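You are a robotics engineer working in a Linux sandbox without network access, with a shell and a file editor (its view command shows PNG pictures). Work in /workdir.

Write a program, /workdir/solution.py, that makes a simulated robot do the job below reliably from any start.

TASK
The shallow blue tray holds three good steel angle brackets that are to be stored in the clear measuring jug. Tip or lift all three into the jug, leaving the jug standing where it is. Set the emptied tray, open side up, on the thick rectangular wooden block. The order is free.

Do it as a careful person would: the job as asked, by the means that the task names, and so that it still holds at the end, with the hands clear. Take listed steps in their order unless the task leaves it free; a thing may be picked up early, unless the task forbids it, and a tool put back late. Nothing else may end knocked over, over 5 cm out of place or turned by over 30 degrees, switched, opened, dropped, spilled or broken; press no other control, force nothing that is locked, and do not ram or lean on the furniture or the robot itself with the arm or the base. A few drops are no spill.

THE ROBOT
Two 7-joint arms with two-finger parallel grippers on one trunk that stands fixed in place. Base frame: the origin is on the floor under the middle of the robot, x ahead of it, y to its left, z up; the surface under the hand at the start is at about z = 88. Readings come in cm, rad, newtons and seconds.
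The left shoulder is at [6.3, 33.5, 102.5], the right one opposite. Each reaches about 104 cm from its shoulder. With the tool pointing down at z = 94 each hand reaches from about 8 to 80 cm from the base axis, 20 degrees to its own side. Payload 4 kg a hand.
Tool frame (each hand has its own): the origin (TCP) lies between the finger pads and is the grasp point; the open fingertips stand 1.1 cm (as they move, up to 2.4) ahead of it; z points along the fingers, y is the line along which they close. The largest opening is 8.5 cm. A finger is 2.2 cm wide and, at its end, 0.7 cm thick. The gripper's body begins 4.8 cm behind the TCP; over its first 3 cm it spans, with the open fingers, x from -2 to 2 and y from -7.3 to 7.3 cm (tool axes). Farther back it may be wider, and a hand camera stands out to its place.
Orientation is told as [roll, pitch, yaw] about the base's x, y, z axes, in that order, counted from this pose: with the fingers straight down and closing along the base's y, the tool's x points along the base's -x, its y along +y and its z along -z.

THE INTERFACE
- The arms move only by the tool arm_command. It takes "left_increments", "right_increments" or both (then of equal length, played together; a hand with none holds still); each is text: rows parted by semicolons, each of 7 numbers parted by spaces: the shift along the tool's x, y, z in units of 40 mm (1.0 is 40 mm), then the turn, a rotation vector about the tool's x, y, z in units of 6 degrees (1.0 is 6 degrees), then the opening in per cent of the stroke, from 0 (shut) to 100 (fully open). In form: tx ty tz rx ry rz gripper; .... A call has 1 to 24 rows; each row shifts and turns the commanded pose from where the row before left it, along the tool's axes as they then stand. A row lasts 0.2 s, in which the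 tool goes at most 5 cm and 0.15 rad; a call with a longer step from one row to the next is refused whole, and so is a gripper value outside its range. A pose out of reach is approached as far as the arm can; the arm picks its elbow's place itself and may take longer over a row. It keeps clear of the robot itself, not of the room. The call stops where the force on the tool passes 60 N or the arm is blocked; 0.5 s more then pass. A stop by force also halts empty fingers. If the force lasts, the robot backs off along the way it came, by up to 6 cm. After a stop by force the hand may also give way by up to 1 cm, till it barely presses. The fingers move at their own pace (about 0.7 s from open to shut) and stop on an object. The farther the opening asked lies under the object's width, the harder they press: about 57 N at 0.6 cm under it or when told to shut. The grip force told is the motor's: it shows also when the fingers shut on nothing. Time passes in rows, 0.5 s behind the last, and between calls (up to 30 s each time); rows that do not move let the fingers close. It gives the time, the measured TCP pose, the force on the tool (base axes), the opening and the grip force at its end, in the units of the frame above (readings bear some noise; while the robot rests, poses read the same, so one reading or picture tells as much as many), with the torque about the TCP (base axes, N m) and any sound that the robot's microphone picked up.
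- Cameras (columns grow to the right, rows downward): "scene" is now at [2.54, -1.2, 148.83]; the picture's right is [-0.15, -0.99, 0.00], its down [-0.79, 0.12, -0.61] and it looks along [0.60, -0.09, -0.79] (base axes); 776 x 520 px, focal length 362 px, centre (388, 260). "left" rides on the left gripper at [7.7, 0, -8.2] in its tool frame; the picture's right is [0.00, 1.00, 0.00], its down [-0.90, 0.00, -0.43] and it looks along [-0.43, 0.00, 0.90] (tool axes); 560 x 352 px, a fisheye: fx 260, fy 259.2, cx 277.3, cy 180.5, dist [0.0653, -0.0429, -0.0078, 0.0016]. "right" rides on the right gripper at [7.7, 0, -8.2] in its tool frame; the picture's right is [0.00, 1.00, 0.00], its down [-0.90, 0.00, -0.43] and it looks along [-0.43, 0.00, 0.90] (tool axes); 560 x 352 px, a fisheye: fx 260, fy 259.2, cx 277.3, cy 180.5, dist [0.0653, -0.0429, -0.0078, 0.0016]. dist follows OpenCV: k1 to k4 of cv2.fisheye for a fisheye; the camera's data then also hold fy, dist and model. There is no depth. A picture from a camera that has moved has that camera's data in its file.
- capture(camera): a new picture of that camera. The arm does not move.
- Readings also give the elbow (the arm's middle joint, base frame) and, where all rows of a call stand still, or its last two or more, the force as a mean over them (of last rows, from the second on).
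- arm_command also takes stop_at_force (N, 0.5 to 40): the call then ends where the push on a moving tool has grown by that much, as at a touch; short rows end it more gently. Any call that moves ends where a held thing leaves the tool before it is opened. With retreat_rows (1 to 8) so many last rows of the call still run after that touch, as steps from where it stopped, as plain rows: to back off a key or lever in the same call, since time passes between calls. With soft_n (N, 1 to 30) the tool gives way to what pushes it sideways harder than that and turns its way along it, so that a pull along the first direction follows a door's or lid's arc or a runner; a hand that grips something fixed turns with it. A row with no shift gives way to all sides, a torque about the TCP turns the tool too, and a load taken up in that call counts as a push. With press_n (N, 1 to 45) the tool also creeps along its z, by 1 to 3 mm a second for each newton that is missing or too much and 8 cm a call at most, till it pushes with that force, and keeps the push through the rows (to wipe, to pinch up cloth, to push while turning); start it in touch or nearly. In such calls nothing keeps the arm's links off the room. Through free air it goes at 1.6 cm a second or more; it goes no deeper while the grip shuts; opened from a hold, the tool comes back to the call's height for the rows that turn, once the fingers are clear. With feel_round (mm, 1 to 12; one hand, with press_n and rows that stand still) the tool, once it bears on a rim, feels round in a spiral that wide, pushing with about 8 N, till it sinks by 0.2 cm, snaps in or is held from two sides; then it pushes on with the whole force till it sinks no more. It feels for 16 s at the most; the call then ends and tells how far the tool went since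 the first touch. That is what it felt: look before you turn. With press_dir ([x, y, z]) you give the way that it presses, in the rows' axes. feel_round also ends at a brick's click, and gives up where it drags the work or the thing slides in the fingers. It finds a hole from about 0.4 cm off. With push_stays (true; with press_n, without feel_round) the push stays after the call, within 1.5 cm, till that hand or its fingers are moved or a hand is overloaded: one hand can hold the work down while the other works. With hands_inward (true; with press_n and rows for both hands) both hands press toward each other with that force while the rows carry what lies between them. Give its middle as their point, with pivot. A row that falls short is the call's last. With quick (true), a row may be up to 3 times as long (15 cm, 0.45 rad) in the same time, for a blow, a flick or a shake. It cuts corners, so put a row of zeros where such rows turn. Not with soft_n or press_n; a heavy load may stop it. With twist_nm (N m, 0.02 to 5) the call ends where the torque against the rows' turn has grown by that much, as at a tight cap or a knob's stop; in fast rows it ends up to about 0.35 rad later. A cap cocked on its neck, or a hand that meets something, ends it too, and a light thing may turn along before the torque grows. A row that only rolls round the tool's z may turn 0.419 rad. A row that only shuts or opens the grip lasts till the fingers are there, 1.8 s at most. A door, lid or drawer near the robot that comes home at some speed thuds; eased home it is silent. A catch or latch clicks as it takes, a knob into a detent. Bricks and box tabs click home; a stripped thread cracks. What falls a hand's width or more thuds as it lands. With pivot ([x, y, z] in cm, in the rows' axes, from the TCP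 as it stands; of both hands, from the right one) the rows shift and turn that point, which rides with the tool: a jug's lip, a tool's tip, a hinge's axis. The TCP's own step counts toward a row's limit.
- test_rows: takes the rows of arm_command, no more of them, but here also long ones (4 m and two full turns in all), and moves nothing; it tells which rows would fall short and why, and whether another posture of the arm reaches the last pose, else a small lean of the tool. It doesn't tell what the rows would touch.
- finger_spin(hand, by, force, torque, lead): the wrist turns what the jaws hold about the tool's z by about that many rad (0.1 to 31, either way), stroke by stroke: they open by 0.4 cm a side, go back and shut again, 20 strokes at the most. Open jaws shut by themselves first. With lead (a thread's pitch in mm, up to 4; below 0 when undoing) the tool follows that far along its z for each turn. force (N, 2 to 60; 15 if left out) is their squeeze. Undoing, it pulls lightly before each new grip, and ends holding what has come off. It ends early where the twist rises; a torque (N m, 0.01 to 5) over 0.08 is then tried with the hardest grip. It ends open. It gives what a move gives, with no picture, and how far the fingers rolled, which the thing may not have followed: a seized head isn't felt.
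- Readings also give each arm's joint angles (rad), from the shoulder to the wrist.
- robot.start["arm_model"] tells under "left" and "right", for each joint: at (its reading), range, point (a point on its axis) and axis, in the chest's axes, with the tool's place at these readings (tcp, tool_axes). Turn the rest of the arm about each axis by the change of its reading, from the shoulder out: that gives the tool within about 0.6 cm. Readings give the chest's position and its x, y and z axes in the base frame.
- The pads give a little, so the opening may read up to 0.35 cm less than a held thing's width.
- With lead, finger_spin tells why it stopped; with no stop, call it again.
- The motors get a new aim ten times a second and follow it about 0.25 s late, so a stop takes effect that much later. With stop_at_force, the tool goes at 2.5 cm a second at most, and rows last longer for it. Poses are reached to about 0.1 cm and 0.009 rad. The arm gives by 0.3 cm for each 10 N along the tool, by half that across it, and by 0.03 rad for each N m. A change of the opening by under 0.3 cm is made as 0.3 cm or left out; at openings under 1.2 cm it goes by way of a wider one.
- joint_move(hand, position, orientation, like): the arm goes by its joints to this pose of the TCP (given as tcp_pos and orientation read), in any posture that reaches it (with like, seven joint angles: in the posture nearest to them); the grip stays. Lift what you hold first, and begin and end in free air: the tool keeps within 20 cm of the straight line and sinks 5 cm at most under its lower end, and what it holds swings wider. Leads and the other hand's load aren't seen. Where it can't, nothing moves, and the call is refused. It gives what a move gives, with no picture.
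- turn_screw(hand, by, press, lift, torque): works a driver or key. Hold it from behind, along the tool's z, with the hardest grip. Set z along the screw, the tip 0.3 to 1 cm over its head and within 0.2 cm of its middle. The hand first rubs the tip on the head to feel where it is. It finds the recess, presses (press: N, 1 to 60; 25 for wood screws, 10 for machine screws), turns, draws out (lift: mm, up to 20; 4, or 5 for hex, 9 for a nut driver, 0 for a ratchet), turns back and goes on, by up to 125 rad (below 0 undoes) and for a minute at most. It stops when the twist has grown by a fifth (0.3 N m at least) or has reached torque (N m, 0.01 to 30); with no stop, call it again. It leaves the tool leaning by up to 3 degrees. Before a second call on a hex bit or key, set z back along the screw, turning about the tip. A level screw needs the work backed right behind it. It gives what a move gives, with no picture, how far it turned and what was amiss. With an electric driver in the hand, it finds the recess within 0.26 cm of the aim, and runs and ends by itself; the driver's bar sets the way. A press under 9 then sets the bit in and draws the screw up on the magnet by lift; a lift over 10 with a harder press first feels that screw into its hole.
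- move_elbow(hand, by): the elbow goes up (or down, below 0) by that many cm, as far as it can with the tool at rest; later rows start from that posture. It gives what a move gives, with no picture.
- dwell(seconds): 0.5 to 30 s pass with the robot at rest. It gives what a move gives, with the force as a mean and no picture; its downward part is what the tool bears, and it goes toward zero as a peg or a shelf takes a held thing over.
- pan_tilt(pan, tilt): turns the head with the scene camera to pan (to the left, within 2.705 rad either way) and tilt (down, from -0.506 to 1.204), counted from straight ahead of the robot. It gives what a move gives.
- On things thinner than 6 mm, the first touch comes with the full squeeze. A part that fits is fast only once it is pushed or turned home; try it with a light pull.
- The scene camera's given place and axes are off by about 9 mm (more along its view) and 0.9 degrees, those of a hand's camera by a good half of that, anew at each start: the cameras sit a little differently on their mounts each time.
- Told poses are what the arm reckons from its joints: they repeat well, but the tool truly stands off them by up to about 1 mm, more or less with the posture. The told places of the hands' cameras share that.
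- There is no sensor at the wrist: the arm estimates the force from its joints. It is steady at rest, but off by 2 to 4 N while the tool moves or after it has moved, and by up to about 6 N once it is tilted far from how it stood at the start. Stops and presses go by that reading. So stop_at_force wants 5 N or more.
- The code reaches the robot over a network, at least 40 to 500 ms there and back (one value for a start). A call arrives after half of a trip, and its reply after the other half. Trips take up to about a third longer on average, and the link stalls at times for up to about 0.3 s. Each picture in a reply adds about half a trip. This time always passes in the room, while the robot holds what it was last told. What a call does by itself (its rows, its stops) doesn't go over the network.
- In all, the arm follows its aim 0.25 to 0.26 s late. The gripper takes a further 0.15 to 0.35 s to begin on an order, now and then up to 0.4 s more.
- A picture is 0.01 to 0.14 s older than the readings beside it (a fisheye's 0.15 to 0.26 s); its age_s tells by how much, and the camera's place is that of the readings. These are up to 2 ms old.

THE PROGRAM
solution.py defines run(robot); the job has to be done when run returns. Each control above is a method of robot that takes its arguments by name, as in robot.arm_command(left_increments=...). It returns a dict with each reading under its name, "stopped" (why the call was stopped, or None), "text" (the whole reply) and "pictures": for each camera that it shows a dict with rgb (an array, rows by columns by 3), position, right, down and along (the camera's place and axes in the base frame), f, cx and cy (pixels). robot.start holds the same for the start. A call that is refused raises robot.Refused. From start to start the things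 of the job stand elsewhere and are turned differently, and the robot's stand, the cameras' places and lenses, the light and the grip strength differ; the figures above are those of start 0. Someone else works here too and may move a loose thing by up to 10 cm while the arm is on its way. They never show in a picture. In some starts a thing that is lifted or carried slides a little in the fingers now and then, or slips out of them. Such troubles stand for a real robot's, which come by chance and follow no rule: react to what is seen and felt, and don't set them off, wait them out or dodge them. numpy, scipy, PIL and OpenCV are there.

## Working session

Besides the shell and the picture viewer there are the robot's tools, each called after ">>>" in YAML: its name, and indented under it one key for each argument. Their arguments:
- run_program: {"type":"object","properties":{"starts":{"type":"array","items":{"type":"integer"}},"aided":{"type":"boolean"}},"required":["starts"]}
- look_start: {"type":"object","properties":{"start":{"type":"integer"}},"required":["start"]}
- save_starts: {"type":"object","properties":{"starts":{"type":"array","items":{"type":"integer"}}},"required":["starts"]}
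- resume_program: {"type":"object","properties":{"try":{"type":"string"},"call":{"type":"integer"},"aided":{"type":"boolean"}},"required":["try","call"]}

Start 0 reads:
clock: 0.0
left_tcp_pos: [45.67, 5.32, 121.63]
left_orientation: [0.0, 0.0, 0.0]
left_wrist_force: [0.0, 0.0, 0.0]
left_ft_torque: [0.0, 0.0, 0.0]
left_width: 8.52
left_grasp_force: 0.1
left_joint angles: [0.525, 0.497, -0.204, 0.654, 0.105, 1.997, 2.478]
left_elbow: [23.5, 23.49, 139.51]
right_tcp_pos: [32.67, -18.67, 121.61]
right_orientation: [0.0, 0.0, 0.0]
right_wrist_force: [0.0, 0.0, 0.0]
right_ft_torque: [0.0, 0.0, 0.0]
right_width: 8.52
right_grasp_force: 0.1
right_joint angles: [0.546, -0.005, 0.056, 1.318, 0.0, 1.827, 2.651]
right_elbow: [6.11, -33.51, 144.61]
chest position: [-0.0, 0.01, 102.49]
chest axes: [[1.0, -0.0004, 0.0], [0.0004, 1.0, 0.0], [0.0, 0.0, 1.0]]
head pan, tilt: [-0.145, 0.918]
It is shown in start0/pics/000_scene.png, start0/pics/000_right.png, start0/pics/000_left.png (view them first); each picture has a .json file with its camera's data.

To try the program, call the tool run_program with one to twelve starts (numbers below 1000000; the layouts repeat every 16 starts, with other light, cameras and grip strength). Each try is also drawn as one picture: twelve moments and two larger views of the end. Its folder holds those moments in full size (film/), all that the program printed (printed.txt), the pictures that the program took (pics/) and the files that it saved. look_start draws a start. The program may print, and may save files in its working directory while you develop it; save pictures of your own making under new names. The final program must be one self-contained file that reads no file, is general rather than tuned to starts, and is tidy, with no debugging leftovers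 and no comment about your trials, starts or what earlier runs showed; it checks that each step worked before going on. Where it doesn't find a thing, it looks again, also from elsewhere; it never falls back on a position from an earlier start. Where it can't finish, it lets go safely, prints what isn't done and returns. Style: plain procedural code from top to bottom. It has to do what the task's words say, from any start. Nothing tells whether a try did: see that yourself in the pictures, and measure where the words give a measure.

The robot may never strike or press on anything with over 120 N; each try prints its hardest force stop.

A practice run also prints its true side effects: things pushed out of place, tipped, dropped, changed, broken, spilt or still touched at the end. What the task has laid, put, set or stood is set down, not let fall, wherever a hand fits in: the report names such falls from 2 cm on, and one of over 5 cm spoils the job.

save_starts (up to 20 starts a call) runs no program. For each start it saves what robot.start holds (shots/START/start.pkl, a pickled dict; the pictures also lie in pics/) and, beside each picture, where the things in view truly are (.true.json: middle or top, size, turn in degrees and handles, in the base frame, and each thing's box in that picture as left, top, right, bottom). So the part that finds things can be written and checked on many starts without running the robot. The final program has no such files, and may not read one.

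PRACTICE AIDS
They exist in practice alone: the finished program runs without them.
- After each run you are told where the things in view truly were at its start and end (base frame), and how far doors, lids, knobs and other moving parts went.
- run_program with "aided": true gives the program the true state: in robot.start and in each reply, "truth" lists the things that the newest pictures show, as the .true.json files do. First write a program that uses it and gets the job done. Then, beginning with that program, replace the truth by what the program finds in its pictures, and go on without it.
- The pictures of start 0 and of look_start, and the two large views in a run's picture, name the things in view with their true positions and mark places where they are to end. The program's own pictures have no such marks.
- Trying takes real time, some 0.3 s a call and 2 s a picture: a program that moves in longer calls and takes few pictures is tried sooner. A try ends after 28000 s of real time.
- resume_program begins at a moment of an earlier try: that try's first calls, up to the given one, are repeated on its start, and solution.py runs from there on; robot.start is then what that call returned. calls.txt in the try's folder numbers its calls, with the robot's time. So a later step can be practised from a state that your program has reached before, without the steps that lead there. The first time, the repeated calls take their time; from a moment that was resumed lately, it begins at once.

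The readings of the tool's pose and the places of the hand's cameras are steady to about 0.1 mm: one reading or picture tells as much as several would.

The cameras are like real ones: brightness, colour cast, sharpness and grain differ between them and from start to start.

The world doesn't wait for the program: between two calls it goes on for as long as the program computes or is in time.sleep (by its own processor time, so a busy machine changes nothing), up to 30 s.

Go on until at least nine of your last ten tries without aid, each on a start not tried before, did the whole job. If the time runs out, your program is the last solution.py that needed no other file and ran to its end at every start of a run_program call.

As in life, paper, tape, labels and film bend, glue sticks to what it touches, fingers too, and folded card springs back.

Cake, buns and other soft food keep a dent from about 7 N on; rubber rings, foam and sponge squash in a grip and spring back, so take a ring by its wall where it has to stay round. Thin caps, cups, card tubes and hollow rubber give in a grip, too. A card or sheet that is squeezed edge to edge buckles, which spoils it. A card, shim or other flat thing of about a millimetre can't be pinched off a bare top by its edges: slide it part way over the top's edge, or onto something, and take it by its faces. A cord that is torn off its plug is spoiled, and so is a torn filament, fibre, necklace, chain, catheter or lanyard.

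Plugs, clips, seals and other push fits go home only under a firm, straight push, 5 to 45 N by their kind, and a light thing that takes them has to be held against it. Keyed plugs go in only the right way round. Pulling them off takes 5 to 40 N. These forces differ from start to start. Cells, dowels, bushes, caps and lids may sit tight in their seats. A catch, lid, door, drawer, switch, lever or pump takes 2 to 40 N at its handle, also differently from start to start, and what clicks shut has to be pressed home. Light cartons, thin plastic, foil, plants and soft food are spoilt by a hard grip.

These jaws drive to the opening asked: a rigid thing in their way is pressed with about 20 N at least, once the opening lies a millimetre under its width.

```bash
cd /workdir; ls -laR . | head -50; cat start0/pics/*.json; nproc; free -g; python3 -c "import cv2, scipy, numpy; print(cv2.__version__, scipy.__version__, numpy.__version__)"; python3 --version; pip list 2>/dev/null
```

```text
.:
total 16
drwxr-xr-x  4 agent agent 4096 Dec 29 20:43 .
drwxr-xr-x 22 root  root  4096 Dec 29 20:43 ..
drwxr-xr-x  2 agent agent 4096 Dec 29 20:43 pics
drwxr-xr-x  3 agent agent 4096 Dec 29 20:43 start0

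./pics:
total 8
drwxr-xr-x 2 agent agent 4096 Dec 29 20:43 .
drwxr-xr-x 4 agent agent 4096 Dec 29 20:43 ..

./start0:
total 12
drwxr-xr-x 3 agent agent 4096 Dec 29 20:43 .
drwxr-xr-x 4 agent agent 4096 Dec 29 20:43 ..
drwxr-xr-x 2 agent agent 4096 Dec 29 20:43 pics

./start0/pics:
total 1152
drwxr-xr-x 2 agent agent   4096 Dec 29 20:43 .
drwxr-xr-x 3 agent agent   4096 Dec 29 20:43 ..
-rw-r--r-- 1 agent agent    270 Jan  1  1970 000_left.json
-rw-r--r-- 1 agent agent 260257 Jan  1  1970 000_left.png
-rw-r--r-- 1 agent agent    273 Jan  1  1970 000_right.json
-rw-r--r-- 1 agent agent 322452 Jan  1  1970 000_right.png
-rw-r--r-- 1 agent agent    195 Jan  1  1970 000_scene.json
-rw-r--r-- 1 agent agent 571194 Jan  1  1970 000_scene.png
{"position": [38.02, 5.34, 129.81], "right": [0.0003, 1.0, -0.0019], "down": [0.9037, 0.0005, 0.4281], "along": [0.4281, -0.0017, -0.9037], "f": 260.0, "cx": 277.3, "cy": 180.5, "fy": 259.2, "dist": [0.0653, -0.0429, -0.0078, 0.0016], "model": "fisheye", "age_s": 0.194}{"position": [24.96, -18.66, 129.72], "right": [0.0006, 1.0, -0.0004], "down": [0.9035, -0.0003, 0.4285], "along": [0.4285, -0.0006, -0.9035], "f": 260.0, "cx": 277.3, "cy": 180.5, "fy": 259.2, "dist": [0.0653, -0.0429, -0.0078, 0.0016], "model": "fisheye", "age_s": 0.208}{"position": [2.54, -1.2, 148.83], "right": [-0.1456, -0.9893, 0.0], "down": [-0.7861, 0.1157, -0.6072], "along": [0.6007, -0.0884, -0.7945], "f": 361.6, "cx": 388.0, "cy": 260.0, "age_s": 0.087}2
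               total        used        free      shared  buff/cache   available
Mem:               3           0           3           0           0           3
Swap:              0           0           0
4.12.0 1.16.1 2.3.5
Python 3.13.15
```

View /workdir/start0/pics/000_scene.png

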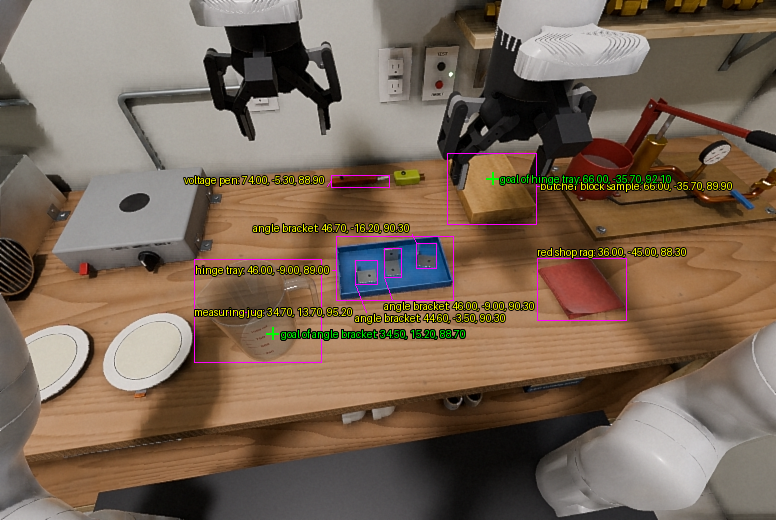

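View /workdir/start0/pics/000_right.png

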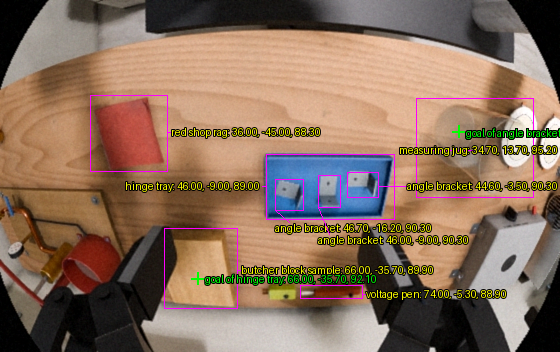

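View /workdir/start0/pics/000_left.png

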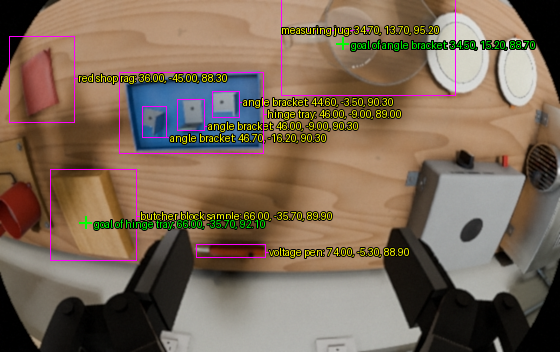

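>>> save_starts:
  starts: [0,1,2,3,4,5,6,7,8,9,10,11,12,13,14,15]

```text
shots/0: start.pkl, pics/000_scene.true.json, pics/000_right.true.json, pics/000_left.true.json
shots/1: start.pkl, pics/000_scene.true.json, pics/000_right.true.json, pics/000_left.true.json
shots/2: start.pkl, pics/000_scene.true.json, pics/000_right.true.json, pics/000_left.true.json
shots/3: start.pkl, pics/000_scene.true.json, pics/000_right.true.json, pics/000_left.true.json
shots/4: start.pkl, pics/000_scene.true.json, pics/000_right.true.json, pics/000_left.true.json
shots/5: start.pkl, pics/000_scene.true.json, pics/000_right.true.json, pics/000_left.true.json
shots/6: start.pkl, pics/000_scene.true.json, pics/000_right.true.json, pics/000_left.true.json
shots/7: start.pkl, pics/000_scene.true.json, pics/000_right.true.json, pics/000_left.true.json
shots/8: start.pkl, pics/000_scene.true.json, pics/000_right.true.json, pics/000_left.true.json
shots/9: start.pkl, pics/000_scene.true.json, pics/000_right.true.json, pics/000_left.true.json
shots/10: start.pkl, pics/000_scene.true.json, pics/000_right.true.json, pics/000_left.true.json
shots/11: start.pkl, pics/000_scene.true.json, pics/000_right.true.json, pics/000_left.true.json
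shots/12: start.pkl, pics/000_scene.true.json, pics/000_right.true.json, pics/000_left.true.json
shots/13: start.pkl, pics/000_scene.true.json, pics/000_right.true.json, pics/000_left.true.json
shots/14: start.pkl, pics/000_scene.true.json, pics/000_right.true.json, pics/000_left.true.json
shots/15: start.pkl, pics/000_scene.true.json, pics/000_right.true.json, pics/000_left.true.json
```

```bash
cd /workdir; ls shots/0 shots/0/pics; cat shots/0/pics/000_scene.true.json; echo; python3 -c "
import pickle
d=pickle.load(open('shots/0/start.pkl','rb'))
for k,v in d.items():
    if k=='pictures':
        for c,p in v.items():
            print(c,{a:(b if a!='rgb' else b.shape) for a,b in p.items()})
    else: print(k,repr(v))
"
```

```text
shots/0:
pics
start.pkl

shots/0/pics:
000_left.json
000_left.png
000_left.true.json
000_right.json
000_right.png
000_right.true.json
000_scene.json
000_scene.png
000_scene.true.json
{"time_s": 0.0, "things": [{"name": "angle bracket", "centre": [46.7, -16.2, 90.3], "size": [4.0, 3.0, 4.0], "yaw": -106.0, "tilt": 0, "foot_top_z": [88.3, 92.3], "box": [416, 243, 436, 268]}, {"name": "measuring jug", "centre": [34.7, 13.7, 95.2], "size": [17.3, 12.0, 14.5], "yaw": -82.0, "tilt": 0, "foot_top_z": [88.0, 102.5], "handles": [[35.8, 5.8, 96.0]], "box": [194, 259, 321, 362]}, {"name": "angle bracket", "centre": [46.0, -9.0, 90.3], "size": [4.0, 3.0, 4.0], "yaw": 180.0, "tilt": 0, "foot_top_z": [88.3, 92.3], "box": [384, 248, 401, 277]}, {"name": "angle bracket", "centre": [44.6, -3.5, 90.3], "size": [4.0, 3.0, 4.0], "yaw": -91.0, "tilt": 0, "foot_top_z": [88.3, 92.3], "box": [355, 260, 377, 284]}, {"name": "hinge tray", "centre": [46.0, -9.0, 89.0], "size": [22.0, 12.0, 2.0], "yaw": -90.0, "tilt": 0, "foot_top_z": [88.0, 90.0], "box": [336, 236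, 453, 300]}, {"name": "butcher block sample", "centre": [66.0, -35.7, 89.9], "size": [20.0, 15.0, 3.8], "yaw": -179.0, "tilt": 0, "foot_top_z": [88.0, 91.8], "box": [447, 153, 536, 224]}, {"name": "red shop rag", "centre": [36.0, -45.0, 88.3], "corners": [[30.6, -51.6, 88.2], [42.5, -50.5, 88.1], [41.5, -38.4, 88.1], [29.5, -39.8, 88.1]], "top_z": 90.0, "own_corners": [[41.5, -38.4, 88.1], [40.9, -38.3, 88.3], [40.9, -38.7, 88.4], [41.4, -39.0, 88.6]], "lies_open": 0.27, "box": [537, 258, 626, 320]}, {"name": "voltage pen", "centre": [74.0, -5.3, 88.9], "size": [14.5, 2.0, 1.8], "yaw": -90.0, "tilt": 0, "foot_top_z": [88.0, 89.8], "box": [331, 175, 389, 187]}]}
stopped None
text 'clock: 0.0\nleft_tcp_pos: [45.67, 5.32, 121.63]\nleft_orientation: [0.0, 0.0, 0.0]\nleft_wrist_force: [0.0, 0.0, 0.0]\nleft_ft_torque: [0.0, 0.0, 0.0]\nleft_width: 8.52\nleft_grasp_force: 0.1\nleft_joint angles: [0.525, 0.497, -0.204, 0.654, 0.105, 1.997, 2.478]\nleft_elbow: [23.5, 23.49, 139.51]\nright_tcp_pos: [32.67, -18.67, 121.61]\nright_orientation: [0.0, 0.0, 0.0]\nright_wrist_force: [0.0, 0.0, 0.0]\nright_ft_torque: [0.0, 0.0, 0.0]\nright_width: 8.52\nright_grasp_force: 0.1\nright_joint angles: [0.546, -0.005, 0.056, 1.318, 0.0, 1.827, 2.651]\nright_elbow: [6.11, -33.51, 144.61]\nchest position: [-0.0, 0.01, 102.49]\nchest axes: [[1.0, -0.0004, 0.0], [0.0004, 1.0, 0.0], [0.0, 0.0, 1.0]]\nhead pan, tilt: [-0.145, 0.918]'
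clock 0.0
left_tcp_pos [45.67, 5.32, 121.63]
left_orientation [0.0, 0.0, 0.0]
left_wrist_force [0.0, 0.0, 0.0]
left_ft_torque [0.0, 0.0, 0.0]
left_width 8.52
left_grasp_force 0.1
left_joint angles [0.525, 0.497, -0.204, 0.654, 0.105, 1.997, 2.478]
left_elbow [23.5, 23.49, 139.51]
right_tcp_pos [32.67, -18.67, 121.61]
right_orientation [0.0, 0.0, 0.0]
right_wrist_force [0.0, 0.0, 0.0]
right_ft_torque [0.0, 0.0, 0.0]
right_width 8.52
right_grasp_force 0.1
right_joint angles [0.546, -0.005, 0.056, 1.318, 0.0, 1.827, 2.651]
right_elbow [6.11, -33.51, 144.61]
chest position [-0.0, 0.01, 102.49]
chest axes [[1.0, -0.0004, 0.0], [0.0004, 1.0, 0.0], [0.0, 0.0, 1.0]]
head pan, tilt [-0.145, 0.918]
scene {'position': array([  2.54,  -1.2 , 148.83]), 'right': array([-0.1456, -0.9893,  0.    ]), 'down': array([-0.7861,  0.1157, -0.6072]), 'along': array([ 0.6007, -0.0884, -0.7945]), 'f': 361.6, 'cx': 388.0, 'cy': 260.0, 'age_s': 0.087, 'rgb': (520, 776, 3)}
right {'position': array([ 24.96, -18.66, 129.72]), 'right': array([ 6.e-04,  1.e+00, -4.e-04]), 'down': array([ 9.035e-01, -3.000e-04,  4.285e-01]), 'along': array([ 4.285e-01, -6.000e-04, -9.035e-01]), 'f': 260.0, 'cx': 277.3, 'cy': 180.5, 'fy': 259.2, 'dist': array([ 0.0653, -0.0429, -0.0078,  0.0016]), 'model': 'fisheye', 'age_s': 0.208, 'rgb': (352, 560, 3)}
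left {'position': array([ 38.02,   5.34, 129.81]), 'right': array([ 3.0e-04,  1.0e+00, -1.9e-03]), 'down': array([9.037e-01, 5.000e-04, 4.281e-01]), 'along': array([ 0.4281, -0.0017, -0.9037]), 'f': 260.0, 'cx': 277.3, 'cy': 180.5, 'fy': 259.2, 'dist': array([ 0.0653, -0.0429, -0.0078,  0.0016]), 'model': 'fisheye', 'age_s': 0.194, 'rgb': (352, 560, 3)}
arm_model {'left': {'at': [0.52569, 0.49672, -0.20455, 0.65502, 0.10559, 1.99613, 2.47924], 'range': [[-3.05433, 3.05433], [-2.19911, 2.19911], [-3.05433, 3.05433], [0.03491, 2.53073], [-3.05433, 3.05433], [-2.04204, 2.04204], [-3.05433, 3.05433]], 'point': [[6.0, 33.0, -12.84], [6.27, 33.46, 0.0], [15.26, 28.98, 18.5], [23.52, 23.47, 37.05], [38.08, 11.32, 45.72], [45.68, 5.37, 50.1], [45.67, 5.35, 33.35]], 'axis': [[0.0, 0.0, -1.0], [0.5019, 0.865, 0.0], [0.4122, -0.2392, 0.8792], [0.6458, 0.7573, -0.0968], [0.7184, -0.5599, 0.4129], [0.615, 0.7885, -0.0008], [-0.0003, -0.0008, -1.0]], 'slides': [False, False, False, False, False, False, False], 'tcp': [45.66, 5.33, 19.15], 'tool_axes': [[-1.0, 0.0, 0.0003], [0.0, 1.0, -0.0008], [-0.0003, -0.0008, -1.0]]}, 'right': {'at': [0.54594, -0.00454, 0.05655, 1.3179, 0.00017, 1.82788, 2.65168], 'range': [[-3.05433, 3.05433], [-2.19911, 2.19911], [-3.05433, 3.05433], [0.03491, 2.53073], [-3.05433, 3.05433], [-2.04204, 2.04204], [-3.05433, 3.05433]], 'point': [[6.0, -33.0, -12.84], [6.28, -33.46, 0.0], [6.53, -34.05, 21.04], [6.14, -33.54, 42.08], [23.64, -23.51, 47.38], [32.67, -18.68, 50.08], [32.67, -18.65, 33.34]], 'axis': [[0.0, 0.0, 1.0], [-0.5192, 0.8547, 0.0], [0.0039, 0.0024, -1.0], [-0.4701, 0.8826, 0.0003], [-0.8535, -0.4545, -0.2547], [-0.4701, 0.8826, 0.0001], [-0.0004, -0.0003, 1.0]], 'slides': [False, False, False, False, False, False, False], 'tcp': [32.67, -18.65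, 19.13], 'tool_axes': [[-1.0, 0.0005, -0.0004], [0.0005, 1.0, 0.0003], [0.0004, 0.0003, -1.0]]}}
```

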